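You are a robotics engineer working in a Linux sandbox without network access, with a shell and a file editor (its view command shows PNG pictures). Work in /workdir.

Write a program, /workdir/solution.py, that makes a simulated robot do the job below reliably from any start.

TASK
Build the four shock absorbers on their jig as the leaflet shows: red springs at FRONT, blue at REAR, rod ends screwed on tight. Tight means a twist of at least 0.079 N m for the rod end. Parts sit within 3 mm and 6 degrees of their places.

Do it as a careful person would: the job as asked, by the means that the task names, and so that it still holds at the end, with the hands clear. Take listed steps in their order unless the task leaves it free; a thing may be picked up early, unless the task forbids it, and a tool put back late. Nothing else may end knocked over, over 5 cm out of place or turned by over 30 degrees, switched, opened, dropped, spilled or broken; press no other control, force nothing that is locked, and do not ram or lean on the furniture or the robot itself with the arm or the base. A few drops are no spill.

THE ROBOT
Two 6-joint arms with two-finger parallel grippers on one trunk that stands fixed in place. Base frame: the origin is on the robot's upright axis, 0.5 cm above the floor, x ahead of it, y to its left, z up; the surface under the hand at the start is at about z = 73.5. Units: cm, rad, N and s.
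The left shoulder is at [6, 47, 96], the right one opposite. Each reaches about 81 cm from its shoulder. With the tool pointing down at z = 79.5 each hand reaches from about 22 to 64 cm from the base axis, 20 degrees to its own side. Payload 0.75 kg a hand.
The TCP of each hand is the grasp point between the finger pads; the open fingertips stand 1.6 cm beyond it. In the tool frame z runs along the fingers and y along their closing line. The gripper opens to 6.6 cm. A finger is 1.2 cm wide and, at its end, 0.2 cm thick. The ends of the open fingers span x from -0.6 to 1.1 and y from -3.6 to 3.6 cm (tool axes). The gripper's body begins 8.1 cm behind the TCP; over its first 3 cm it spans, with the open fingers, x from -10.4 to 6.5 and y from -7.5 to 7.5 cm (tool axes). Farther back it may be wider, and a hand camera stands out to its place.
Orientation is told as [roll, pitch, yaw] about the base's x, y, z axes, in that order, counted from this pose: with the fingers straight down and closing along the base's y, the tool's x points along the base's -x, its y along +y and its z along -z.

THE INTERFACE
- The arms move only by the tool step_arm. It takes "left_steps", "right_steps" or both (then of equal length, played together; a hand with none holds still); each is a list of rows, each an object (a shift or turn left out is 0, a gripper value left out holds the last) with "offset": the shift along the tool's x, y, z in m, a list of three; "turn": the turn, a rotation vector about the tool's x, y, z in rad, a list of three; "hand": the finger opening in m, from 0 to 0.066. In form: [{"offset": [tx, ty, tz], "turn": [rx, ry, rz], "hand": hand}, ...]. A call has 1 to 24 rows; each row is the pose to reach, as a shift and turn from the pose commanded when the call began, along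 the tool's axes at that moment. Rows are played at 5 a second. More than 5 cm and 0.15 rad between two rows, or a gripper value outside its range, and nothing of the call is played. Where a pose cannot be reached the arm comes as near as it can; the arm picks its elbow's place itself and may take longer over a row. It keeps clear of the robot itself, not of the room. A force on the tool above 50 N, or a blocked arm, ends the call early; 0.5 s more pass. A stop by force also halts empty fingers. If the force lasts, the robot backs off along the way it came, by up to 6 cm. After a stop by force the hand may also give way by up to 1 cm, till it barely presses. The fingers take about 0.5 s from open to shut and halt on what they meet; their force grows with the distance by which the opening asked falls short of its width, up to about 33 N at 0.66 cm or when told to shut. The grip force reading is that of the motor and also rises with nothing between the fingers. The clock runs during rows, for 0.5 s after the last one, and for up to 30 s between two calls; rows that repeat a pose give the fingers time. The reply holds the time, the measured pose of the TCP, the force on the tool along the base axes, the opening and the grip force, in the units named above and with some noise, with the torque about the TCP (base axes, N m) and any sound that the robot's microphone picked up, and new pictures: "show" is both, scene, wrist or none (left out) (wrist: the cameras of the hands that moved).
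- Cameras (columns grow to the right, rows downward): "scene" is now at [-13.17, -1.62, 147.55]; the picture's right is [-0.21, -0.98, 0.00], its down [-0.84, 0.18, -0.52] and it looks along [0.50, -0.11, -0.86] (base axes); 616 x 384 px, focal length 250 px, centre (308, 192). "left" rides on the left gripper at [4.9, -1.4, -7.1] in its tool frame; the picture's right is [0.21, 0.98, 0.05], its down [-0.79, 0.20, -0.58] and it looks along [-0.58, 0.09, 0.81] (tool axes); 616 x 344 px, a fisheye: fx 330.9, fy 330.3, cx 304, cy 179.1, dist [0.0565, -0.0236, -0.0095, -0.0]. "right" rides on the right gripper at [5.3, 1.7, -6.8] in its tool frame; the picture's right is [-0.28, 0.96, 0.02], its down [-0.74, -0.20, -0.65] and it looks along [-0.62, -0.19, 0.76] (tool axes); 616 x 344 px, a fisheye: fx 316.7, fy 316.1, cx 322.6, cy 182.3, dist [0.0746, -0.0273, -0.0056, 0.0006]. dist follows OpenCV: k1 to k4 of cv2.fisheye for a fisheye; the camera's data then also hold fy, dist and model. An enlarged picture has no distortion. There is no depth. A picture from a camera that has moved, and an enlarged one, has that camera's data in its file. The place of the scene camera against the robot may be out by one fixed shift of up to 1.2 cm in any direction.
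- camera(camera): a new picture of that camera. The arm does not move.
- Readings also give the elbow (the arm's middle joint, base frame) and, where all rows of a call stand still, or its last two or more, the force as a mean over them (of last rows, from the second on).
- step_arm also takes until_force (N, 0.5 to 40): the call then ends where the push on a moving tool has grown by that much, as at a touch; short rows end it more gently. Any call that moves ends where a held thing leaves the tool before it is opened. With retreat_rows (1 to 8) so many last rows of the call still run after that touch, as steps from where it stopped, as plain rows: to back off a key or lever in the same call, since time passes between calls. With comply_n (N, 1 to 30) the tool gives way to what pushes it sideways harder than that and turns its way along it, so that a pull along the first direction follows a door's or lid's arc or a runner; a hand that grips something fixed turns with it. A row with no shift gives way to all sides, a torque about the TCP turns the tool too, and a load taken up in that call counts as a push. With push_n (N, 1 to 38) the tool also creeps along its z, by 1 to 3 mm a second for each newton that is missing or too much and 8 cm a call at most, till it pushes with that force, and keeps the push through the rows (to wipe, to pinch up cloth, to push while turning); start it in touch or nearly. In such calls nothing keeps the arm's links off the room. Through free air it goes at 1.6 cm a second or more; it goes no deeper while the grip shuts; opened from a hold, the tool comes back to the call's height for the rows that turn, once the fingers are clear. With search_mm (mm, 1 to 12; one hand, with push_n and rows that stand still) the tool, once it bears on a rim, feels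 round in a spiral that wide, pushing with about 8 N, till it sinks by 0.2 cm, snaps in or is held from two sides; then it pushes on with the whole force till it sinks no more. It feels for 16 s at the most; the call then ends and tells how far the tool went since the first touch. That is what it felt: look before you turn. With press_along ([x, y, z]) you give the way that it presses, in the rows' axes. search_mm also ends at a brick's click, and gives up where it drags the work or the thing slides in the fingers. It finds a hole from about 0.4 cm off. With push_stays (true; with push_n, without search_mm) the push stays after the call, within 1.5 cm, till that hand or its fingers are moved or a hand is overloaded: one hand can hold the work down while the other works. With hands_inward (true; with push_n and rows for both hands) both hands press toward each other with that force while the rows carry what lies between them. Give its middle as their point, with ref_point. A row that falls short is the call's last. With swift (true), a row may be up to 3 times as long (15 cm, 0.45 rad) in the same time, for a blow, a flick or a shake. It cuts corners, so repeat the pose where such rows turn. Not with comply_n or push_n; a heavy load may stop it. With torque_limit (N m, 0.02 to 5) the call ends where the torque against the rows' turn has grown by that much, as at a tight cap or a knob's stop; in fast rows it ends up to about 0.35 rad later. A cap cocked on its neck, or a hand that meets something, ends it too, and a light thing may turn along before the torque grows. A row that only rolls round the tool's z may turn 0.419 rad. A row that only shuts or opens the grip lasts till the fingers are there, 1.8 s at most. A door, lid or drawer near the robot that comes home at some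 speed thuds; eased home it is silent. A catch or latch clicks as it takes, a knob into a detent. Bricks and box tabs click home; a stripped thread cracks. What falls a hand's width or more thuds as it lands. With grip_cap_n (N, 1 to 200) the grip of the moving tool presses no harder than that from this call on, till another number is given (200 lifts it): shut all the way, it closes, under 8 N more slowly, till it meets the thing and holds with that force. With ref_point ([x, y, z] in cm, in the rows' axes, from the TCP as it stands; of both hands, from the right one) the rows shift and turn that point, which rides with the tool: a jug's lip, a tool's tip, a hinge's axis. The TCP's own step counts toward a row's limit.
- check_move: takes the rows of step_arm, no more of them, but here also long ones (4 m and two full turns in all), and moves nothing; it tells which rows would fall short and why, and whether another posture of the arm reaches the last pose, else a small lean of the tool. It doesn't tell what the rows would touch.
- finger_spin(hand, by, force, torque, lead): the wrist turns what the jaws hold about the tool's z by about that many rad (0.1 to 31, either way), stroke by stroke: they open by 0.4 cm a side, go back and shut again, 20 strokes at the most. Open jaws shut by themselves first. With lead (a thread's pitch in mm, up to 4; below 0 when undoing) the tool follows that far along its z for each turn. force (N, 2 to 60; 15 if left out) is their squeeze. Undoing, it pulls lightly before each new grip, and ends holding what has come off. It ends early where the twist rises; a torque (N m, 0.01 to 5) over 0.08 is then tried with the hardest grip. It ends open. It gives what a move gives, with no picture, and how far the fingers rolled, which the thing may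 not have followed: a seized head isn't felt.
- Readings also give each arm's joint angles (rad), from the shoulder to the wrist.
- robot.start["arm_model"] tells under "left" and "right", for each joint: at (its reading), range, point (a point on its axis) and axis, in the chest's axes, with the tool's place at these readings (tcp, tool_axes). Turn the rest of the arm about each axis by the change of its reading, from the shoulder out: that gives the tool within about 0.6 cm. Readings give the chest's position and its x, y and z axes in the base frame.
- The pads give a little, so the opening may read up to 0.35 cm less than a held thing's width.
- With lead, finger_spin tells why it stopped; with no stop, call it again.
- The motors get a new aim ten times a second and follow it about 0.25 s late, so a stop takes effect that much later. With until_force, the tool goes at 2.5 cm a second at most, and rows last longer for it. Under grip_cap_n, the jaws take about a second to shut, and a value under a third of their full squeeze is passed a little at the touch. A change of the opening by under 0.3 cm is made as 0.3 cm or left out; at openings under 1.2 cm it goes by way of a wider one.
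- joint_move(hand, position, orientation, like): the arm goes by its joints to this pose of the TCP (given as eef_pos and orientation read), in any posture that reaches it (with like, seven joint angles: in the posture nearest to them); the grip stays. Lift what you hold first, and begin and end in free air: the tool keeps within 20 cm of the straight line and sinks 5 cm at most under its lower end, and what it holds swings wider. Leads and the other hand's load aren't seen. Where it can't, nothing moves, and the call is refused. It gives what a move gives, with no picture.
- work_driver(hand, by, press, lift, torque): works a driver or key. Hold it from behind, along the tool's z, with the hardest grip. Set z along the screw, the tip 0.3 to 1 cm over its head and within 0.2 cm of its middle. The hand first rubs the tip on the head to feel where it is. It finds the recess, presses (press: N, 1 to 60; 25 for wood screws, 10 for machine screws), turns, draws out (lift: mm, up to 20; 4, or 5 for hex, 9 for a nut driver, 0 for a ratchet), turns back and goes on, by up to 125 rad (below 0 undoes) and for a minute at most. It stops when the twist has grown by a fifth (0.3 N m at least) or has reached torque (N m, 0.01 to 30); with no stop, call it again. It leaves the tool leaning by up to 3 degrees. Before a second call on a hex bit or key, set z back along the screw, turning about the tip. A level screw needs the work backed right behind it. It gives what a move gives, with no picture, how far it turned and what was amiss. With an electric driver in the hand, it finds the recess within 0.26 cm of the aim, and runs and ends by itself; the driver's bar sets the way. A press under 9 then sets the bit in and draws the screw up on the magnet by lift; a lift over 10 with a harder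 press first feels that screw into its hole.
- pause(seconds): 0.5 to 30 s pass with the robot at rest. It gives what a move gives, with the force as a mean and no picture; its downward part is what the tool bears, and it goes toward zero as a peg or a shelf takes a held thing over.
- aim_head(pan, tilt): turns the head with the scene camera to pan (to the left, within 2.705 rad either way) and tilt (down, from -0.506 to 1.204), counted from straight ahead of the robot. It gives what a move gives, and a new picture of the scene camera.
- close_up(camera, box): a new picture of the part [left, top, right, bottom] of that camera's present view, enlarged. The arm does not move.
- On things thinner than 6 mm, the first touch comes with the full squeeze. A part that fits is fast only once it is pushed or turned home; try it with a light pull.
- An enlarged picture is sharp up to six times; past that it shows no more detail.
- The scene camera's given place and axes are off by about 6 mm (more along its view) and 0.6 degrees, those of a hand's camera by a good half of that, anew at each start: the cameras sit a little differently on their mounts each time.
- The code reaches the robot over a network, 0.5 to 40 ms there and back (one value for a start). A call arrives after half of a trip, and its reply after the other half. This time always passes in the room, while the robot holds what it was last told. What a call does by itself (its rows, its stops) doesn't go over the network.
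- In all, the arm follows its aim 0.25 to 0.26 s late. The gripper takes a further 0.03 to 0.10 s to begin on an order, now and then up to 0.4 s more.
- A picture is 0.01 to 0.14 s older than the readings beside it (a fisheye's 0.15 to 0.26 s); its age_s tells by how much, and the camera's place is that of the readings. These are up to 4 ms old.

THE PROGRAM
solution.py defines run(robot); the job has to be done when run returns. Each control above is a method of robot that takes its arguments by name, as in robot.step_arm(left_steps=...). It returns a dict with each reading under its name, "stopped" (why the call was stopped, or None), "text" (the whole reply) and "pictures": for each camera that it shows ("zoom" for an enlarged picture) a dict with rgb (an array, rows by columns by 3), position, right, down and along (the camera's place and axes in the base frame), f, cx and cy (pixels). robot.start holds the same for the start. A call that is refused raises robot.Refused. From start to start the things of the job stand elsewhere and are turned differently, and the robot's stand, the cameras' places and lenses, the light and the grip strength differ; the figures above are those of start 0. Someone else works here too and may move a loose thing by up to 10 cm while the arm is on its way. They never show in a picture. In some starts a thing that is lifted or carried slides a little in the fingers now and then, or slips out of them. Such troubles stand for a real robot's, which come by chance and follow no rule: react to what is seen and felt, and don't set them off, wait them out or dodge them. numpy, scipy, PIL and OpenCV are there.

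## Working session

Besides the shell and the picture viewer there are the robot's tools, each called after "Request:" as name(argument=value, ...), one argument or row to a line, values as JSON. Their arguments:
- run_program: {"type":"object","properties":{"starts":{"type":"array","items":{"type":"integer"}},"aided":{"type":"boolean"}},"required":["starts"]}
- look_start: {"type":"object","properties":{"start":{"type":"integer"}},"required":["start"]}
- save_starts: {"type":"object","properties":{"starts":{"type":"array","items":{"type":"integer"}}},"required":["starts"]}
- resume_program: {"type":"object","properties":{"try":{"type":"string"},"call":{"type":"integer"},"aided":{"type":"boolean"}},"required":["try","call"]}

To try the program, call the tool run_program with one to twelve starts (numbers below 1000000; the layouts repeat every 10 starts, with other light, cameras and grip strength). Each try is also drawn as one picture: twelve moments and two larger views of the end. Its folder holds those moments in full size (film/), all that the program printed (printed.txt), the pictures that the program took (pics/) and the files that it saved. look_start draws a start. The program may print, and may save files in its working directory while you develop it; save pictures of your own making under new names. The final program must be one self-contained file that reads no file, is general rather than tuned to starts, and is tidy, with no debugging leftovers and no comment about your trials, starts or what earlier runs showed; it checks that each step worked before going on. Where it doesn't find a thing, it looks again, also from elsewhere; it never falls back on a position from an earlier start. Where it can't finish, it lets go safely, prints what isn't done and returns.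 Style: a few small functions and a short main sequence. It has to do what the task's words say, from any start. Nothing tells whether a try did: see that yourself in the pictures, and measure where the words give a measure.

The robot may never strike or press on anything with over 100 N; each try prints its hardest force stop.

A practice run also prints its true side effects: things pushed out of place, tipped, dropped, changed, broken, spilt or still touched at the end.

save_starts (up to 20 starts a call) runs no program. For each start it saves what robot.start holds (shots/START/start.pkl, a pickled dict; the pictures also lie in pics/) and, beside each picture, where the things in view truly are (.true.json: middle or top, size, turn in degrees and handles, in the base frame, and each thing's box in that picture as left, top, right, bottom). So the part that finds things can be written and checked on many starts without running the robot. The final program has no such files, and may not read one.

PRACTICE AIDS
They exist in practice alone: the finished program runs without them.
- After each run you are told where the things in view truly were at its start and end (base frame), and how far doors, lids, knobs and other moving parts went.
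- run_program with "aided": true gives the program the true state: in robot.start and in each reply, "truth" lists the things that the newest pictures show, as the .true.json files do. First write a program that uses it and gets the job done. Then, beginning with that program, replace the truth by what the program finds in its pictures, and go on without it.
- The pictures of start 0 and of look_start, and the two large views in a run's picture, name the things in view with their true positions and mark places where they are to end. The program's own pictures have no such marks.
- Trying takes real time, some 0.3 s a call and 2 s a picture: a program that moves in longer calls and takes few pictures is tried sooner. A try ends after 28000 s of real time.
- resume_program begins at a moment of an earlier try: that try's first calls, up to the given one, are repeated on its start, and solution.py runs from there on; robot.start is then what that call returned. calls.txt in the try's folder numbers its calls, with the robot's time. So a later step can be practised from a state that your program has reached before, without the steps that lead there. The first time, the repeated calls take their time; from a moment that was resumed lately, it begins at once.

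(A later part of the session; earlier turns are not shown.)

View /workdir/dev/a.png

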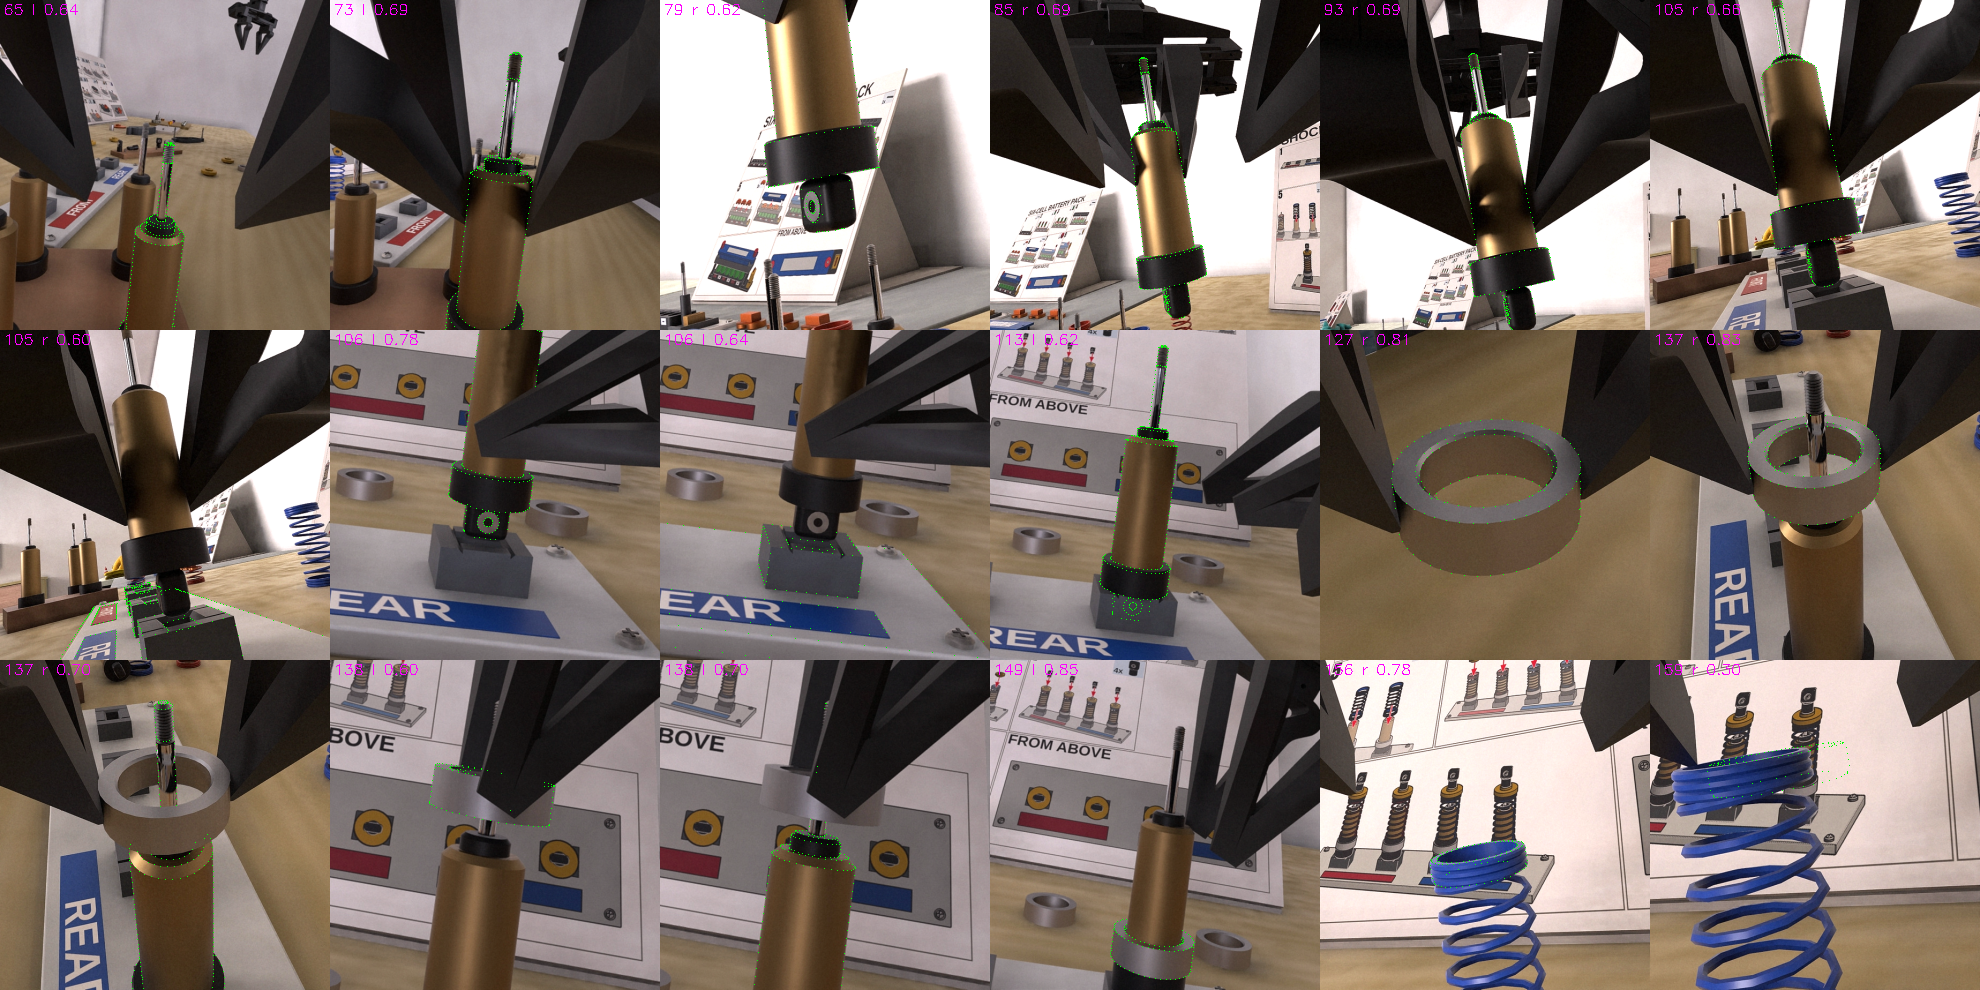

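```bash
cd /workdir; ls -la . src dev | head -120; wc -l src/*; cat mk.sh
```

```text
.:
total 92
drwxr-xr-x  8 agent agent  4096 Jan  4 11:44 .
drwxr-xr-x 22 root  root   4096 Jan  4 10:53 ..
drwxr-xr-x  2 agent agent  4096 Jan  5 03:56 dev
-rwxr-xr-x  1 agent agent    73 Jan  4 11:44 mk.sh
drwxr-xr-x  2 agent agent  4096 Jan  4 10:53 pics
drwxr-xr-x 33 agent agent  4096 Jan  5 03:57 runs
drwxr-xr-x 22 agent agent  4096 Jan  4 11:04 shots
-rw-r--r--  1 agent agent 56022 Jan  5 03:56 solution.py
drwxr-xr-x  2 agent agent  4096 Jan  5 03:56 src
drwxr-xr-x  3 agent agent  4096 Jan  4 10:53 start0

dev:
total 79692
drwxr-xr-x 2 agent agent     4096 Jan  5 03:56 .
drwxr-xr-x 8 agent agent     4096 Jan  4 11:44 ..
-rw-r--r-- 1 agent agent  2941845 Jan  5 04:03 a.png
-rw-r--r-- 1 agent agent   263191 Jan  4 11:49 b.png
-rw-r--r-- 1 agent agent     5536 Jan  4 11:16 base0.py
-rw-r--r-- 1 agent agent  2168196 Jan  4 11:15 c.png
-rw-r--r-- 1 agent agent      686 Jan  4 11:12 cal1.py
-rw-r--r-- 1 agent agent     1835 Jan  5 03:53 cal10.py
-rw-r--r-- 1 agent agent     2826 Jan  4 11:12 cal2.py
-rw-r--r-- 1 agent agent   677248 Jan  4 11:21 cal3.pkl
-rw-r--r-- 1 agent agent     1684 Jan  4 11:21 cal3.py
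-rw-r--r-- 1 agent agent     1923 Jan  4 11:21 cal4.py
-rw-r--r-- 1 agent agent     1611 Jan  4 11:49 cal5.py
-rw-r--r-- 1 agent agent     1592 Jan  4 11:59 cal6.py
-rw-r--r-- 1 agent agent     1212 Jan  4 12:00 cal7.py
-rw-r--r-- 1 agent agent     1474 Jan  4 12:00 cal8.py
-rw-r--r-- 1 agent agent    31871 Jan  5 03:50 cal9.pkl
-rw-r--r-- 1 agent agent     1420 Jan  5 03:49 cal9.py
-rw-r--r-- 1 agent agent     1997 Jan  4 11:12 efit.py
-rw-r--r-- 1 agent agent      721 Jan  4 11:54 exp.py
-rw-r--r-- 1 agent agent     1849 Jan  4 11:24 fing.py
-rw-r--r-- 1 agent agent     3033 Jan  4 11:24 fing2.py
-rw-r--r-- 1 agent agent     1455 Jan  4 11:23 fr.py
-rw-r--r-- 1 agent agent      278 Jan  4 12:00 jig5.pkl
-rw-r--r-- 1 agent agent     1093 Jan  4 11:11 kin.py
-rw-r--r-- 1 agent agent     4634 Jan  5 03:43 lib.py
-rw-r--r-- 1 agent agent  2063825 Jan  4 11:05 m1.png
-rw-r--r-- 1 agent agent     1240 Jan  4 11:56 m1.py
-rw-r--r-- 1 agent agent  1371772 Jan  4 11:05 m2.png
-rw-r--r-- 1 agent agent     1137 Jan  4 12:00 m2.py
-rw-r--r-- 1 agent agent     1597 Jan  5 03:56 m3.py
-rw-r--r-- 1 agent agent      552 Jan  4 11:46 m_pan.py
-rw-r--r-- 1 agent agent     1428 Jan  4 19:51 mkpan.py
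-rw-r--r-- 1 agent agent     1052 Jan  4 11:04 mont.py
-rw-r--r-- 1 agent agent     1157 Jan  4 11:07 ortho.py
-rw-r--r-- 1 agent agent  2843198 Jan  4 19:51 pan0.png
-rw-r--r-- 1 agent agent  2043404 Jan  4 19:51 pan1.png
-rw-r--r-- 1 agent agent  2859407 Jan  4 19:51 pan2.png
-rw-r--r-- 1 agent agent  4236263 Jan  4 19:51 pan3.png
-rw-r--r-- 1 agent agent  3250051 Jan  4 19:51 pan4.png
-rw-r--r-- 1 agent agent  4110569 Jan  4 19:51 pan5.png
-rw-r--r-- 1 agent agent  2774711 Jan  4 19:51 pan6.png
-rw-r--r-- 1 agent agent  3133239 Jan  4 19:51 pan7.png
-rw-r--r-- 1 agent agent  2666630 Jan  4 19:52 pan8.png
-rw-r--r-- 1 agent agent  3827543 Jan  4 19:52 pan9.png
-rw-r--r-- 1 agent agent  7123128 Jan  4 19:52 pans.pkl
-rw-r--r-- 1 agent agent 32974428 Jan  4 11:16 parts0.pkl
-rw-r--r-- 1 agent agent      493 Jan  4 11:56 res.py
-rw-r--r-- 1 agent agent     2897 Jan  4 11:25 sf1.py
-rw-r--r-- 1 agent agent     2397 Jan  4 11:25 sf2.py
-rw-r--r-- 1 agent agent     1878 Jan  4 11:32 sf3.py
-rw-r--r-- 1 agent agent     2513 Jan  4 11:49 sf4.py
-rw-r--r-- 1 agent agent     2169 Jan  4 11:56 sf5.py
-rw-r--r-- 1 agent agent     1366 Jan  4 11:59 sf6.py
-rw-r--r-- 1 agent agent      257 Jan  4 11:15 show.py
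-rw-r--r-- 1 agent agent     3724 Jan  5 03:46 spy.py
-rw-r--r-- 1 agent agent     3538 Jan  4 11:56 state.py
-rw-r--r-- 1 agent agent     1129 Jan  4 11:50 t.py
-rw-r--r-- 1 agent agent      759 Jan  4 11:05 tile.py
-rw-r--r-- 1 agent agent    23308 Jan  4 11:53 truth10.pkl
-rw-r--r-- 1 agent agent      293 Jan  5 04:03 v.py

src:
total 72
drwxr-xr-x 2 agent agent  4096 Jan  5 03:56 .
drwxr-xr-x 8 agent agent  4096 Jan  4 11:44 ..
-rw-r--r-- 1 agent agent  2481 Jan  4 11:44 10_geometry.py
-rw-r--r-- 1 agent agent  7546 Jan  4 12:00 20_shapes.py
-rw-r--r-- 1 agent agent  7610 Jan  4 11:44 30_vision.py
-rw-r--r-- 1 agent agent 10185 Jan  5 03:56 40_arm.py
-rw-r--r-- 1 agent agent  5783 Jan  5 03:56 50_calibration.py
-rw-r--r-- 1 agent agent  3670 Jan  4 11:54 60_bench.py
-rw-r--r-- 1 agent agent  2032 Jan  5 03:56 70_grasps.py
-rw-r--r-- 1 agent agent  1914 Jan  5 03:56 75_handling.py
-rw-r--r-- 1 agent agent  8759 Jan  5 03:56 78_fitting.py
  103 src/10_geometry.py
  154 src/20_shapes.py
  136 src/30_vision.py
  199 src/40_arm.py
  117 src/50_calibration.py
   74 src/60_bench.py
   51 src/70_grasps.py
   51 src/75_handling.py
  157 src/78_fitting.py
 1042 total
#!/bin/sh
cd /workdir && cat src/[0-8]*.py dev/spy.py "$@" > solution.py
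```

```bash
cd /workdir; cat src/10_geometry.py src/20_shapes.py src/30_vision.py
```

```text
"""Builds four shock absorbers on their jig with two soft arms, guided by the cameras.

Lengths are in cm, angles in rad, poses are 4 x 4 matrices in the base frame.
"""
import itertools

import cv2
import numpy as np
from numpy.linalg import inv, norm
from scipy.optimize import least_squares
from scipy.spatial.distance import cdist
from scipy.spatial.transform import Rotation


class Setback(Exception):
    """A step did not work."""


# ---------------------------------------------------------------- geometry

UP = np.array([0.0, 0.0, 1.0])
FINGERS_DOWN = np.diag([-1.0, 1.0, -1.0])


def pose(position=(0, 0, 0), rotation=None):
    result = np.eye(4)
    result[:3, 3] = position
    if rotation is not None:
        result[:3, :3] = rotation
    return result


def rot(vector):
    return cv2.Rodrigues(np.asarray(vector, float))[0]


def rotvec(matrix):
    return Rotation.from_matrix(matrix[:3, :3]).as_rotvec()


def rot_y(angle):
    return rot([0, angle, 0])


def rot_z(angle):
    return rot([0, 0, angle])


def unit(vectors):
    return vectors / (norm(vectors, axis=-1, keepdims=True) + 1e-12)


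def wrap(angle, period=2 * np.pi):
    return (angle + period / 2) % period - period / 2


def heading(vector):
    return np.arctan2(vector[1], vector[0])


def tilt(frame):
    return np.arccos(np.clip(frame[2, 2], -1, 1))


def swing(start, end):
    """The least turn that takes one direction into the other."""
    axis = np.cross(start, end)
    return unit(axis) * np.arctan2(norm(axis), np.dot(start, end))


def apply(frame, points):
    return np.asarray(points, float) @ frame[:3, :3].T + frame[:3, 3]


def moved(frame, shift=(0, 0, 0), turn=(0, 0, 0), about=None):
    """The frame turned about a point (its origin by default) and shifted, along the base axes."""
    about = frame[:3, 3] if about is None else about
    rotation = rot(turn)
    return pose(about - rotation @ about + shift, rotation) @ frame


def raised(frame, height):
    return pose(height * UP) @ frame


def grid(*axes):
    return np.stack(np.meshgrid(*axes, indexing="ij"), -1).reshape(-1, len(axes))


def span(half, step):
    count = int(np.ceil(half / step))
    return np.arange(-count, count + 1) * step


def placed(frame, balls):
    """Balls are rows of a centre and a radius."""
    return np.c_[apply(frame, balls[:, :3]), balls[:, 3]]


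def gap(balls, others):
    return (cdist(balls[:, :3], others[:, :3]) - balls[:, 3:] - others[:, 3]).min(initial=np.inf)


# ---------------------------------------------------------------- shapes
# An edge sample is a point, a tangent and the signed radius by which the edge is rounded.

def line(start, end, count, radius=0.0):
    start, end = np.array(start, float), np.array(end, float)
    points = np.linspace(start, end, count + 2)[1:-1]
    return np.vstack([np.c_[points, np.tile([*unit(end - start), side], (count, 1))]
                      for side in {radius, -radius}])


def circle(radius, height):
    angles = np.linspace(0, 2 * np.pi, int(12 + 26 * radius), endpoint=False)
    cos, sin, zero = np.cos(angles), np.sin(angles), 0 * angles
    return np.c_[radius * cos, radius * sin, zero + height, -sin, cos, zero, zero]


def cylinder(radius, low, high):
    sides = line(low * UP, high * UP, int(2 + 5 * (high - low)), radius)
    return np.vstack([circle(radius, low), circle(radius, high), sides])


def rectangle(xs, ys, height):
    corners = np.array([(xs[i], ys[j], height) for i, j in ((0, 0), (1, 0), (1, 1), (0, 1), (0, 0))])
    return np.vstack([line(a, b, int(1.5 * norm(b - a)) + 3) for a, b in zip(corners, corners[1:])])


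def block_edges(half, centre, radius=0.0):
    corners = grid(*[[radius - h, h - radius] for h in half]) + centre
    return np.vstack([line(a, b, int(1.5 * norm(b - a)) + 4, radius)
                      for a, b in itertools.combinations(corners, 2) if np.count_nonzero(a != b) == 1])


def block(half, centre, radius=0.0):
    """Inside test of a rounded block."""
    core = np.array(half) - radius - 0.01
    return lambda p: norm(np.maximum(np.abs(p - centre) - core, 0), axis=-1) <= radius


def tube(radius, low, high, bore=-1.0):
    """Inside test of a tube on the z axis."""
    def inside(p):
        distance = np.hypot(p[..., 0], p[..., 1])
        return (distance > bore + 0.02) & (distance < radius - 0.02) & (p[..., 2] > low) & (p[..., 2] < high)
    return inside


def row_of_balls(start, end, count):
    return np.linspace(start, end, count)


class Shape:
    """Edges to look for, solids that hide edges, and balls to keep clear of."""

    def __init__(self, name, edges, solids, balls):
        self.name, self.edges, self.solids, self.balls = name, np.vstack(edges), solids, np.vstack(balls)
        self.height = self.edges[:, 2].max()


class Thing:
    """A shape at a pose and scale."""

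    def __init__(self, shape, frame, scale):
        self.shape, self.pose, self.scale = shape, frame, scale

    def at(self, frame):
        return Thing(self.shape, frame, self.scale)

    def point(self, height):
        return apply(self.pose, height * self.scale * UP)

    @property
    def middle(self):
        return self.point(self.shape.height / 2)

    @property
    def balls(self):
        return placed(self.pose, self.shape.balls * self.scale)

    def contains(self, points):
        local = apply(inv(self.pose), points) / self.scale
        return np.any([inside(local) for inside in self.shape.solids], axis=0)


def fingers_shape(width):
    """The fingertips in the tool frame, with balls round the whole hand."""
    edges, balls = [], [row_of_balls((x, -6, -10, 2.5), (x, 6, -10, 2.5), 5) for x in (-1.5, 1.5)]
    balls += [row_of_balls((0, 0, -14, 4.5), (0, 0, -20, 4.5), 3), (-8, -1.5, -13, 3.6), (-8, 1.5, -13, 3.6)]
    for side in (1, -1):
        tip, back, window = ((np.array(points) + (0, width / 2, 0)) * (1, side, 1) for points in (
            [(-0.156, -0.01, 1.6), (0.85, -0.01, 1.6), (0.85, 0.16, 1.6), (-0.156, 0.16, 1.6)],
            [(-1.2, 0.281, -1.4), (1.435, 0.281, -1.4), (1.45, 1.44, -1.4), (-1.3, 1.44, -1.4)],
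            [(0.24, 0.164, -0.19), (-0.185, 0.281, -1.4), (0.47, 0.281, -1.4)]))
        edges += [line(a, b, 20) for a, b in zip(tip, back)] + [line(tip[0], tip[1], 14), line(tip[1], tip[2], 3)]
        edges += [line(window[0], corner, 10) for corner in window[1:]]
        for depth in (0.1, 0.45, 0.9, 1.5, 2.3, 3.3, 4.6, 6.2, 8.0):
            radius, flare = min(0.09 + 0.17 * depth, 1.2), min(depth, 6.2)
            y = side * (width / 2 + 0.07 * flare + radius)
            balls.append(row_of_balls((radius - 0.2 - 0.4 * flare, y, 1.6 - depth, radius),
                                      (0.88 + 0.28 * flare - radius, y, 1.6 - depth, radius), 3))

    def inside(p):
        x, y, depth = p[..., 0], np.abs(p[..., 1]) - width / 2, 1.6 - p[..., 2]
        return ((depth > 0) & (depth < 7) & (y > 0.02 + 0.097 * depth) & (y < 0.13 + 0.427 * depth)
                & (x > -0.13 - 0.348 * depth) & (x < 0.82 + 0.195 * depth))
    return Shape("fingers", edges, [inside], balls)


def spring_shape(name):
    ends = [(0, 0.545), (5.305, 5.85)]
    edges = [circle(radius, height) for radius in (1.25, 1.095) for height in np.ravel(ends)]
    edges += [line(low * UP, high * UP, 4, 1.29) for low, high in ends]
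    return Shape(name, edges, [tube(1.25, *end, 1.095) for end in ends],
                 [row_of_balls((0, 0, 0.8, 1.45), (0, 0, 5, 1.45), 4)])


def eye_edges(block_size, ring_height):
    """Edges of a flat eye with a metal ring on each face."""
    rings = [circle(radius, side * (block_size[0][1] + 0.005)) for radius in (0.35, 0.143) for side in (1, -1)]
    return block_edges(*block_size), np.vstack(rings)[:, [0, 2, 1, 3, 5, 4, 6]] + np.eye(7)[2] * ring_height


PLATE_THICKNESS, SOCKET_HEIGHT = 0.58, 1.3
PLATE = ((4.2, 14.99, PLATE_THICKNESS / 2), (-0.04, 0, -PLATE_THICKNESS / 2))
SOCKET_PLACES = [(0, y, 0) for y in (10.5, 3.5, -3.5, -10.5)]
SOCKET_BLOCKS = [((1.15, 1.45, SOCKET_HEIGHT / 2), place + SOCKET_HEIGHT / 2 * UP) for place in SOCKET_PLACES]
JIG = Shape("jig",
            [block_edges(*PLATE), rectangle((-3.59, -2), (1.8, 12.2), 0), rectangle((-3.59, -2), (-12.2, -1.8), 0),
             *[block_edges(*socket) for socket in SOCKET_BLOCKS],
             *[rectangle((-0.42, 0.42), (y - 0.75, y + 0.75), 1.14) for _, y, _ in SOCKET_PLACES]],
            [block(*PLATE), *[block(half - 0.08 * UP, centre - 0.08 * UP) for half, centre in SOCKET_BLOCKS]],
            [*[(*edge[:3], 0.45) for edge in rectangle((-3.9, 3.9), (-14.7, 14.7), -0.3)],
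             *[(0, y, 0.3, 1.9) for _, y, _ in SOCKET_PLACES]])

COLLAR = Shape("collar", [cylinder(1.43, 0, 0.9), circle(1.075, 0.9), circle(1.015, 0.84), circle(1.015, 0.06)],
               [tube(1.43, 0, 0.9, 1.06)], [(0, 0, 0.1, 1.5)])
CUP_STEPS = [(1.07, 0, 0.35), (1.4, 0.35, 0.85), (0.7, 0.85, 1.15)]
CUP = Shape("cup", [*[cylinder(*step) for step in CUP_STEPS], circle(0.233, 1.15)],
            [tube(*step) for step in CUP_STEPS], [(0, 0, 0.1, 1.5)])
RED_SPRING, BLUE_SPRING = spring_shape("red spring"), spring_shape("blue spring")

ROD_HEAD, DAMPER_EYE = ((0.7, 0.33, 0.635), 1.765 * UP, 0.165), ((0.69, 0.37, 0.8), 0.8 * UP, 0.19)
ROD_END = Shape("rod end", [cylinder(0.547, 0, 1.13), *eye_edges(ROD_HEAD, 1.807)],
                [tube(0.547, 0, 1.13), block(*ROD_HEAD)], [(0, 0, 0.55, 0.7), (0, 0, 1.75, 0.8)])

DAMPER_STEPS = [(1.3, 1.19, 2.14), (1, 2.19, 6.81), (0.595, 7, 7.3), (0.187, 7.4, 9.8), (0.187, 9.8, 10.52)]
DAMPER = Shape("damper",
               [*[cylinder(*step) for step in DAMPER_STEPS], circle(0.815, 7), circle(0.5, 7.4), circle(0.1, 10.6),
                *eye_edges(DAMPER_EYE, 0.575)],
               [*[tube(*step) for step in DAMPER_STEPS], tube(1.25, 2, 2.18), tube(0.815, 6, 7), tube(0.5, 7, 7.4),
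                block(*DAMPER_EYE)],
               [(0, 0, 0.7, 0.8), row_of_balls((0, 0, 1.8, 1.3), (0, 0, 6.3, 1.1), 5),
                row_of_balls((0, 0, 7.5, 0.3), (0, 0, 10.4, 0.3), 6)])




# ---------------------------------------------------------------- pictures

RAY_STEPS = np.r_[np.geomspace(0.06, 1.5, 14), np.arange(1.8, 12, 0.4)]


def camera_pose(picture):
    axes = np.c_[picture["right"], picture["down"], picture["along"]]
    return pose(picture["position"], Rotation.from_matrix(axes).as_matrix())


def box_round(pixel, size, picture):
    """A box of that size round the pixel, pushed inside the picture."""
    half = np.array(size) / 2
    centre = np.clip(pixel, half, np.array(picture["rgb"].shape[1::-1]) - half)
    return np.r_[centre - half, centre + half].tolist()


class View:
    """An enlarged picture and the pose of its camera."""

    def __init__(self, picture, camera):
        self.camera = camera
        self.focal, self.centre = picture["f"], np.array([picture["cx"], picture["cy"]])
        self.rgb = picture["rgb"]
        self.size = np.array(self.rgb.shape[1::-1])
        self.image = cv2.GaussianBlur(20 * np.sqrt(self.rgb.astype(np.float32) + 10), (0, 0), 0.9)
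        self.noise = max(np.median(norm(self.image[::3, 2:] - self.image[::3, :-2], axis=2)), 0.8)
        self.maps = {}

    def project(self, points):
        local = (points - self.camera[:3, 3]) @ self.camera[:3, :3]
        return local[..., :2] / np.maximum(local[..., 2:], 0.01) * self.focal + self.centre

    def shows(self, pixels):
        return np.all((pixels > 3) & (pixels < self.size - 4), axis=-1)

    def on_level(self, pixels, height):
        """The points at that height which these pixels show."""
        rays = np.c_[(np.atleast_2d(pixels) - self.centre) / self.focal, np.ones(np.size(pixels) // 2)]
        rays = rays @ self.camera[:3, :3].T
        return self.camera[:3, 3] + rays * (height - self.camera[2, 3]) / rays[:, 2:]

    def hidden(self, points, things):
        rays = points[:, None] + RAY_STEPS[:, None] * unit(self.camera[:3, 3] - points)[:, None]
        return np.any([thing.contains(rays).any(1) for thing in things], axis=0)

    def outline(self, thing, others=()):
        """Points and tangents of the thing's edges that no solid hides."""
        edges = thing.shape.edges
        points = apply(thing.pose, edges[:, :3] * thing.scale)
        tangents, radius = edges[:, 3:6] @ thing.pose[:3, :3].T, edges[:, 6:] * thing.scale
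        toward = self.camera[:3, 3] - points
        toward -= tangents * np.sum(toward * tangents, 1, keepdims=True)
        ratio = np.clip(radius / norm(toward, axis=1, keepdims=True), -1, 1)
        points += radius * (np.cross(tangents, unit(toward)) * np.sqrt(1 - ratio ** 2) + unit(toward) * ratio)
        keep = (np.abs(ratio[:, 0]) < 1) & ~self.hidden(points, [thing, *others])
        return points[keep], tangents[keep]

    def normals(self, points, tangents):
        along = unit(self.project(points + 0.01 * tangents) - self.project(points))
        return along[:, ::-1] * [-1, 1]

    def edge_maps(self, slack):
        """For eight directions, how surely an edge lies within some pixels."""
        if slack not in self.maps:
            dx, dy = (cv2.Sobel(self.image, -1, *order) / (4 * self.noise) for order in ((1, 0), (0, 1)))
            xx, yy, xy = (np.einsum("ijk,ijk->ij", a, b) for a, b in ((dx, dx), (dy, dy), (dx, dy)))
            strength, direction = (xx + yy) / (xx + yy + 16), np.arctan2(2 * xy, xx - yy)
            disc = cv2.getStructuringElement(cv2.MORPH_ELLIPSE, (2 * slack + 1,) * 2)
            maps = [strength * np.maximum(2 * np.cos(direction - k * np.pi / 4) - 1, 0) for k in range(8)]
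            maps = np.array([cv2.GaussianBlur(cv2.dilate(m, disc), (0, 0), 0.7 * slack) for m in maps])
            self.maps[slack] = np.pad(maps - 0.5 * maps.mean(0), ((0, 0), (1, 1), (1, 1)))
        return self.maps[slack]

    def scan(self, thing, shifts, slack, others=(), samples=120):
        """How well the thing's outline meets the picture's edges at each of the shifts."""
        points, tangents = self.outline(thing, others)
        if not len(points):
            return np.zeros(len(shifts))
        chosen = np.linspace(0, len(points) - 1, min(samples, len(points))).astype(int)
        bins = np.round(heading(self.normals(points[chosen], tangents[chosen]).T) * 8 / np.pi).astype(int) % 8
        maps, total = self.edge_maps(slack), 0
        for point, direction in zip(points[chosen], bins):
            u, v = np.clip(self.project(point + shifts) + 1.5, 0, self.size + 1).astype(int).T
            total = total + maps[direction, v, u]
        return total / len(chosen)

    def crossings(self, pixels, normals, reach):
        """Offsets and weights of the picture's edges along the normals."""
        steps = np.arange(-reach - 2, reach + 3)
        lines = (pixels[:, None] + steps[:, None] * normals[:, None]).astype(np.float32)
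        colours = cv2.remap(self.image, lines, None, cv2.INTER_LINEAR, borderMode=cv2.BORDER_REPLICATE)
        slope = norm(colours[:, 2:] - colours[:, :-2], axis=2) / self.noise
        before, peak, after = slope[:, :-2], slope[:, 1:-1], slope[:, 2:]
        offsets = steps[2:-2] + np.clip(0.5 * (before - after) / np.minimum(before - 2 * peak + after, -1e-6), -1, 1)
        return offsets, (peak > before) * (peak >= after) * peak ** 4 / (peak ** 4 + 3.5 ** 4)

    def fit(self, thing, others=(), reach=6.0, sigma=(1, 1, 1, 0.1, 0.1, 0.1), centre=None):
        """The thing moved so that its outline lies on the picture's edges, and the share that does.

        sigma tells how far it may be shifted and turned, reach how many pixels it may be off."""
        centre = thing.pose[:3, 3] if centre is None else centre
        prior, change, fitted = np.diag(1 / np.square(sigma)), np.zeros(6), thing
        for width in np.geomspace(reach, 0.8, 2 + int(np.log2(reach))):
            points, tangents = self.outline(fitted, others)
            inside = self.shows(self.project(points))
            if inside.sum() < 12:
                return thing, 0.0
            points, normals = points[inside], self.normals(points[inside], tangents[inside])
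            pixels = self.project(points)
            offsets, strength = self.crossings(pixels, normals, int(3 * width) + 1)
            slope = np.array([np.sum((self.project(points + 1e-3 * axis) - pixels) * normals, 1)
                              for axis in np.eye(3)]).T / 1e-3
            jacobian, step = np.c_[slope, np.cross(points - centre - change[:3], slope)], np.zeros(6)
            for _ in range(12):
                match = strength * np.exp(-0.5 * ((offsets - (jacobian @ step)[:, None]) / width) ** 2)
                weights = match / (match.sum(1, keepdims=True) + 0.3) / width ** 2
                step = np.linalg.solve(jacobian.T * weights.sum(1) @ jacobian + prior,
                                       jacobian.T @ np.sum(weights * offsets, 1) - prior @ change)
            change += step
            fitted = thing.at(moved(thing.pose, change[:3], change[3:], centre))
        return fitted, match.max(1).mean()

    def find(self, thing, radius, others=(), depth=0.0, **options):
        """As fit, for a thing that may be so far off across the line of sight and along it."""
        ray = thing.middle - self.camera[:3, 3]
        pixel = norm(ray) / self.focal
        slack = int(np.clip(radius / pixel / 15, 2, 5))
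        across = span(radius, slack * pixel)
        shifts = grid(span(depth, 0.04 * norm(ray)), across, across) @ np.linalg.svd(ray[None])[2]
        best = shifts[self.scan(thing, shifts, slack, others).argmax()]
        return self.fit(thing.at(moved(thing.pose, best)), others, 2 * slack, **options)
```

```bash
cd /workdir; cat src/40_arm.py src/50_calibration.py
```

```text
# ---------------------------------------------------------------- arms
# Postures count six joints so that the tool's axes are Rz Ry Ry Rz Ry Rz, with straight links.

JOINTS = [0, 1, 3, 4, 5, 6]
STRAIGHTEST_ELBOW = 0.4
OPEN_WIDE = 6.6


class Arm:
    """An arm with its hand camera. Poses are true ones: the readings corrected by the calibration."""

    def __init__(self, robot, side):
        self.robot, self.side = robot, side
        model, self.lens = robot.start["arm_model"][side], robot.start["pictures"][side]
        shoulder, elbow, wrist = np.array(model["point"])[[1, 3, 5]]
        self.shoulder = shoulder + robot.start["chest position"]
        self.links = [norm(elbow - shoulder), norm(wrist - elbow), norm(model["tcp"] - wrist)]
        self.outward = np.sign(shoulder[1])
        self.signs = np.array([-self.outward, 1, 1, -self.outward, 1, -self.outward])
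        self.zeros = np.array([0, 0.196, -0.196, 0, 0, 0])
        self.low, self.high = np.array(model["range"])[JOINTS].T + self.zeros + [[0.06], [-0.06]]
        self.low[2] = STRAIGHTEST_ELBOW
        self.offsets, self.shift, self.trim = np.zeros(6), np.zeros(3), np.zeros((2, 6))
        self.note(robot.start)
        self.mount = inv(self.tool) @ camera_pose(self.lens)
        self.aim, self.load = None, None

    def note(self, reply):
        """Takes over the readings of a reply."""
        self.reply, self.width = reply, reply[self.side + "_width"]
        angles = np.array(reply[self.side + "_joint angles"])[JOINTS] * self.signs + self.zeros
        axes = Rotation.from_euler("xyz", reply[self.side + "_orientation"]).as_matrix() @ FINGERS_DOWN
        finer = self.solutions(pose(reply[self.side + "_eef_pos"] + self.shift, axes))
        self.reading = next((q for q in finer if norm(q - angles) < 0.02), angles)

    @property
    def posture(self):
        return self.reading + self.offsets

    @property
    def tool(self):
        return self.forward(self.posture)

    @property
    def fingers(self):
        return Thing(fingers_shape(self.width), self.tool, 1.0)

    @property
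    def held(self):
        return self.load.at(self.tool @ self.load.pose)

    def elbow(self, q):
        return self.shoulder + self.shift + self.links[0] * rot_z(q[0]) @ rot_y(q[1]) @ UP

    def forward(self, q):
        forearm = rot_z(q[0]) @ rot_y(q[1] + q[2])
        axes = forearm @ rot_z(q[3]) @ rot_y(q[4]) @ rot_z(q[5])
        return pose(self.elbow(q) + self.links[1] * forearm[:, 2] + self.links[2] * axes[:, 2], axes)

    def solutions(self, tool):
        upper, lower, hand = self.links
        wrist = tool[:3, 3] - hand * tool[:3, 2] - self.shoulder - self.shift
        cosine = (wrist @ wrist - upper ** 2 - lower ** 2) / (2 * upper * lower)
        if abs(cosine) > 1:
            return []
        waist, bend = heading(wrist), np.arccos(cosine)
        lift = np.arctan2(norm(wrist[:2]), wrist[2]) - np.arctan2(lower * np.sin(bend), upper + lower * cosine)
        rest = rot_y(-lift - bend) @ rot_z(-waist) @ tool[:3, :3]
        return [np.array([waist, lift, bend, heading(flip * rest[:, 2]), flip * tilt(rest),
                          np.arctan2(flip * rest[2, 1], -flip * rest[2, 0])]) for flip in (1, -1)]

    def inverse(self, tool, near=None):
        """The posture that reaches the pose, or None. With near, it continues that posture."""
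        postures = [q for q in self.solutions(tool)
                    if np.all(q - self.offsets > self.low) and np.all(q - self.offsets < self.high)]
        if near is None:
            return min(postures, key=lambda q: abs(q[3]), default=None)
        return next((q for q in postures if np.abs(q - near).max() < 1.4), None)

    def balls(self, q, hand):
        """Balls round the forearm, the camera and the hand."""
        tool = self.forward(q)
        forearm = row_of_balls((*self.elbow(q), 5), (*apply(tool, -self.links[2] * UP), 4), 8)
        return np.vstack([placed(tool, np.vstack([hand, (*apply(self.mount, -0.6 * UP), 1.5)])), forearm])

    def command(self, q, directions):
        """The motor angles at which the soft joints come to rest in the posture, coming in these directions."""
        hand = self.forward(q)[:3, 2]
        forearm, weight = rot_z(q[0]) @ rot_y(q[1] + q[2]), np.cross(UP, hand)
        lever = np.sin(q[1]) + 0.6 * np.sin(q[1] + q[2]) + 0.15 * hand @ rot_z(q[0])[:, 0]
        sag = [0, 4.5 + 17 * lever, 6, 11 * weight @ forearm[:, 2], 3 * weight @ forearm @ rot_z(q[3])[:, 1], 0]
        friction = np.array([2.0, 10 + 8.5 * abs(lever), 6.5, 2.3, 3, 2.2])
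        trim = np.where(directions > 0, *self.trim) * np.abs(directions)
        return q - self.offsets + (directions * friction - sag) / 1000 + trim

    def jump(self, q, halvings=2):
        """Goes straight through joint space, in shorter legs if the whole way is refused."""
        angles = self.command(q, np.clip((q - self.posture) / 0.02, -1, 1))
        aim = self.forward(angles)
        try:
            self.note(self.robot.joint_move(
                hand=self.side, position=(aim[:3, 3] - self.shift).tolist(),
                orientation=Rotation.from_matrix(aim[:3, :3] @ FINGERS_DOWN).as_euler("xyz").tolist(),
                like=np.insert((angles - self.zeros) * self.signs, 2, 0).tolist()))
        except self.robot.Refused as refusal:
            print("refused", self.side, self.posture, q)  # dev
            if not halvings:
                raise Setback(f"the {self.side} arm was refused: {refusal}") from None
            for leg in ((self.posture + q) / 2, q):
                self.jump(leg, halvings - 1)
        else:
            self.finish(aim)

    def finish(self, aim):
        """The commanded pose is known only after a call that ran through."""
        self.aim = None if self.reply["stopped"] or "out of reach" in self.reply["text"] else aim
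        if self.reply["stopped"]:
            raise Setback(f"the {self.side} arm was stopped: {self.reply['stopped']}")

    def follow(self, tools, free=True, **options):
        """Plays a path of up to 20 poses. In free air, the miss at its end trims the friction model."""
        if self.aim is None:
            self.jump(self.posture)
        path = [self.posture]
        for tool in tools:
            path.append(self.inverse(tool, path[-1]))
            if path[-1] is None:
                raise Setback(f"the {self.side} arm cannot reach that far")
        steps = np.diff(path, axis=0)
        directions = np.sign(steps) * (np.abs(steps) * len(steps) > 0.001)
        aims = [self.forward(self.command(q, d)) for q, d in zip(path, [*directions, directions[-1]])]
        rows = [inv(self.aim) @ aim for aim in aims + aims[-1:]]
        rows = [{"offset": (row[:3, 3] / 100).tolist(), "turn": rotvec(row).tolist()} for row in rows]
        self.note(self.robot.step_arm(**{self.side + "_steps": rows}, **options))
        self.finish(aims[-1])
        if free:
            miss = np.clip(path[-1] - self.posture, -0.008, 0.008) * [0.4, 0.6, 0.4, 0.1, 0.2, 0.1]
            self.trim = np.clip(self.trim + miss * [directions[-1] > 0, directions[-1] < 0], -0.012, 0.012)

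    def slide(self, goal, step=1.0, free=True):
        """Goes along a straight line."""
        start = self.tool
        shift, turn = goal[:3, 3] - start[:3, 3], rotvec(goal @ inv(start))
        count = int(np.clip(max(norm(shift) / step, norm(turn) / 0.06) + 1.5, 1, 20))
        shares = np.sin(np.arange(1, count + 1) / count * np.pi / 2)
        self.follow([moved(start, share * shift, share * turn) for share in shares], free)

    def settle(self, goal, tolerance=0.12, tries=4):
        for _ in range(tries):
            self.slide(goal)
            if norm((goal - self.tool)[:3, 3]) < tolerance:
                break

    def rest(self):
        self.note(self.robot.pause(seconds=0.5))

    def grip(self, width, **options):
        self.note(self.robot.step_arm(**{self.side + "_steps": [{"hand": width / 100}] * 2}, **options))
        self.finish(self.aim)

    def look(self, point, radius):
        """An enlarged picture of the hand camera that shows so much round the point."""
        camera = self.tool @ self.mount
        local = apply(inv(camera), point)
        angle = np.arctan2(norm(local[:2]), local[2])
        pixel = (self.lens["cx"], self.lens["cy"]) + self.lens["f"] * angle * unit(local[:2])
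        size = np.clip(2 * self.lens["f"] * np.arctan(radius / norm(local)), 104, 336)
        reply = self.robot.close_up(camera=self.side, box=box_round(pixel, (size, size), self.lens))
        return View(reply["pictures"]["zoom"], camera)


class Head:
    """The scene camera, turned toward the table."""

    def __init__(self, robot):
        self.robot = robot
        self.lens = robot.aim_head(pan=-0.1, tilt=0.85)["pictures"]["scene"]
        self.whole = View(self.lens, camera_pose(self.lens))

    def look(self, point, zoom=6.0):
        box = box_round(self.whole.project(point), self.whole.size / zoom, self.lens)
        return View(self.robot.close_up(camera="scene", box=box)["pictures"]["zoom"], self.whole.camera)

    def panorama(self, points):
        """One sharp picture that shows all the points, put together from enlarged ones."""
        width, height = self.whole.size
        pixels = self.whole.project(points)
        cells = np.unique(pixels[self.whole.shows(pixels)] * 6 // self.whole.size, axis=0).astype(int)
        rgb = cv2.resize(self.lens["rgb"], None, fx=6, fy=6)
        for column, row in cells:
            box = np.array([column * width, row * height, (column + 1) * width, (row + 1) * height])
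            tile = self.robot.close_up(camera="scene", box=(box / 6).tolist())["pictures"]["zoom"]
            place = rgb[box[1]:box[3], box[0]:box[2]]
            place[:] = np.clip(tile["rgb"] * np.median((place + 1.0) / (tile["rgb"] + 1.0), axis=(0, 1)), 0, 255)
        (left, top), (right, bottom) = cells.min(0) * self.whole.size, (cells.max(0) + 1) * self.whole.size
        return View({"rgb": rgb[top:bottom, left:right], "f": tile["f"], "cx": tile["cx"] + box[0] - left,
                     "cy": tile["cy"] + box[1] - top}, self.whole.camera)


# ---------------------------------------------------------------- calibration

ROUGH_TABLE = 74.0
WORK_AREA = grid(np.arange(24, 78, 3), np.arange(-68, 50, 3), [ROUGH_TABLE, ROUGH_TABLE + 6])
SIGHT_ANGLE = 0.4
# How far the six joints, the shoulder's place and the hand camera's axes are apt to be off.
ERROR_SIZES = [0.02, 0.007, 0.007, 0.1, 0.1, 0.1] + [1.0] * 3 + [0.006] * 3


def leaning(azimuth, lean):
    """Tool axes with the camera on the side of the azimuth and the hand leaning over to that side."""
    return rot_z(azimuth + np.pi) @ rot_y(-lean) @ FINGERS_DOWN


def viewpoint(arm, point, azimuth, elevation, distance):
    """The tool pose from which the hand camera sees the point past the fingertips."""
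    axes = leaning(azimuth, np.pi / 2 - elevation - SIGHT_ANGLE)
    return pose(point + distance * rot_z(azimuth) @ rot_y(-elevation)[:, 0] - axes @ arm.mount[:3, 3], axes)


def parked(arm):
    return arm.inverse(pose(arm.shoulder + (17, 20 * arm.outward, 8), leaning(np.pi + 0.85 * arm.outward, 0)))


def calibrate_mount(arm):
    """Shifts the hand camera to where it sees its own fingers."""
    view = arm.look(arm.fingers.point(0.5), 6)
    fingers, share = view.find(arm.fingers, 0.9, depth=0.7, sigma=(1, 1, 1, 0.002, 0.002, 0.002))
    return share, inv(fingers.pose) @ view.camera


def coloured(view):
    """Masks of what is red and what is blue."""
    red, green, blue = np.moveaxis(cv2.GaussianBlur(view.rgb, (0, 0), 1).astype(np.float32) + 3, 2, 0)
    return (red > 1.6 * green) & (red * blue > 1.3 * green ** 2), blue > 1.3 * red


def blobs(mask, closing):
    """Middles and areas of the patches of a mask."""
    mask = cv2.morphologyEx(mask.astype(np.uint8), cv2.MORPH_CLOSE, np.ones((closing, closing)))
    _, _, stats, middles = cv2.connectedComponentsWithStats(mask)
    return middles[1:], stats[1:, cv2.CC_STAT_AREA]


def find_jig(view):
    """The jig, from the pair of a red and a blue label that its outline fits best."""
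    labels, found = [], []
    for mask in coloured(view):
        middles, areas = blobs(mask, 21)
        labels.append(view.on_level(middles[(areas > 900) & (areas < 7000)], ROUGH_TABLE + PLATE_THICKNESS))
    for front, rear in itertools.product(*labels):
        scale, axes = norm(front - rear) / 14, rot_z(heading(front - rear) - np.pi / 2)
        if 0.82 < scale < 1.25:
            jig = Thing(JIG, pose((front + rear) / 2 + 2.8 * scale * axes[:, 0], axes), scale)
            found.append(view.find(jig, 1.5, depth=3, sigma=(3, 3, 3, 0.004, 0.004, 0.1)))
    jig, share = max(found, key=lambda fit: fit[1], default=(None, 0))
    if share < 0.5:
        raise Setback("the jig is not in view")
    return jig


def sight_jig(arm, jig):
    """Postures of the arm, each with the pose of its camera against the jig."""
    mounts, sightings = [calibrate_mount(arm)], []
    for turn, elevation, distance in ((0.1, 0.75, 42), (0.9, 0.7, 44), (0.5, 0.9, 36), (-0.4, 0.8, 40),
                                      (1.5, 0.95, 35), (0.5, 0.55, 38), (1.1, 0.95, 33), (-0.15, 0.9, 37),
                                      (1.4, 0.7, 44), (0.45, 0.7, 46), (1.0, 0.9, 38), (0.2, 0.9, 40)):
        posture = arm.inverse(viewpoint(arm, jig.middle, np.pi - turn * arm.outward, elevation, distance))
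        if posture is None or len(sightings) == 6:
            continue
        arm.jump(posture)
        arm.rest()
        if len(mounts) < 3:
            mounts.append(calibrate_mount(arm))
            arm.mount = max(mounts, key=lambda fit: fit[0])[1]
        view = arm.look(jig.middle, 20)
        rolls = np.outer(span(0.1, 0.05), unit(jig.middle - view.camera[:3, 3]))
        seen, share = max((view.find(jig.at(moved(jig.pose, turn=roll)), 8, [arm.fingers], 3, sigma=[5] * 6)
                           for roll in rolls), key=lambda fit: fit[1])
        seen, share = view.fit(seen, [arm.fingers], sigma=[5] * 6)
        if share > 0.55:
            sightings.append((arm.reading, inv(seen.pose) @ view.camera))
    arm.jump(parked(arm))
    if len(sightings) < 3:
        raise Setback(f"the {arm.side} camera does not find the jig")
    return sightings


def calibrate(arms, head, rough):
    """Finds the joints' offsets and the cameras' true poses, and returns the true jig."""
    sightings = [sight_jig(arm, rough) for arm in arms]
    mounts = [arm.mount for arm in arms]

    def jig_of(x):
        return Thing(JIG, pose(rough.pose[:3, 3] + x[:3], rot_z(heading(rough.pose[:, 0]) + x[3])),
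                     rough.scale * (1 + x[4]))

    def misses(x):
        result = [x[5:] / np.tile(ERROR_SIZES, 2)]
        for arm, mount, seen, errors in zip(arms, mounts, sightings, x[5:].reshape(2, -1)):
            arm.offsets, arm.shift, arm.mount = errors[:6], errors[6:9], moved(mount, turn=errors[9:], about=UP)
            for reading, camera in seen:
                camera = jig_of(x).pose @ pose(camera[:3, 3] * (1 + x[4]), camera[:3, :3])
                miss = inv(arm.forward(reading + arm.offsets)) @ camera @ inv(arm.mount)
                result += [(apply(miss, 15 * UP) - 15 * UP) / 0.07, rotvec(miss) / 0.003]
        return np.concatenate(result)

    solution = least_squares(misses, np.zeros(29), x_scale="jac", max_nfev=8).x
    solution = least_squares(misses, solution, x_scale="jac", loss="cauchy", f_scale=2, max_nfev=15).x
    if np.median(np.abs(misses(solution))) > 2:
        raise Setback("the hand cameras disagree about the jig")
    jig, camera = jig_of(solution), inv(rough.pose) @ head.whole.camera
    head.whole.camera[:] = jig.pose @ pose(camera[:3, 3] * jig.scale / rough.scale, camera[:3, :3])
    print("jig", jig.pose[:3, 3], round(jig.scale, 3), [len(s) for s in sightings], np.abs(misses(solution)).mean().round(2))  # dev
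    return jig
```

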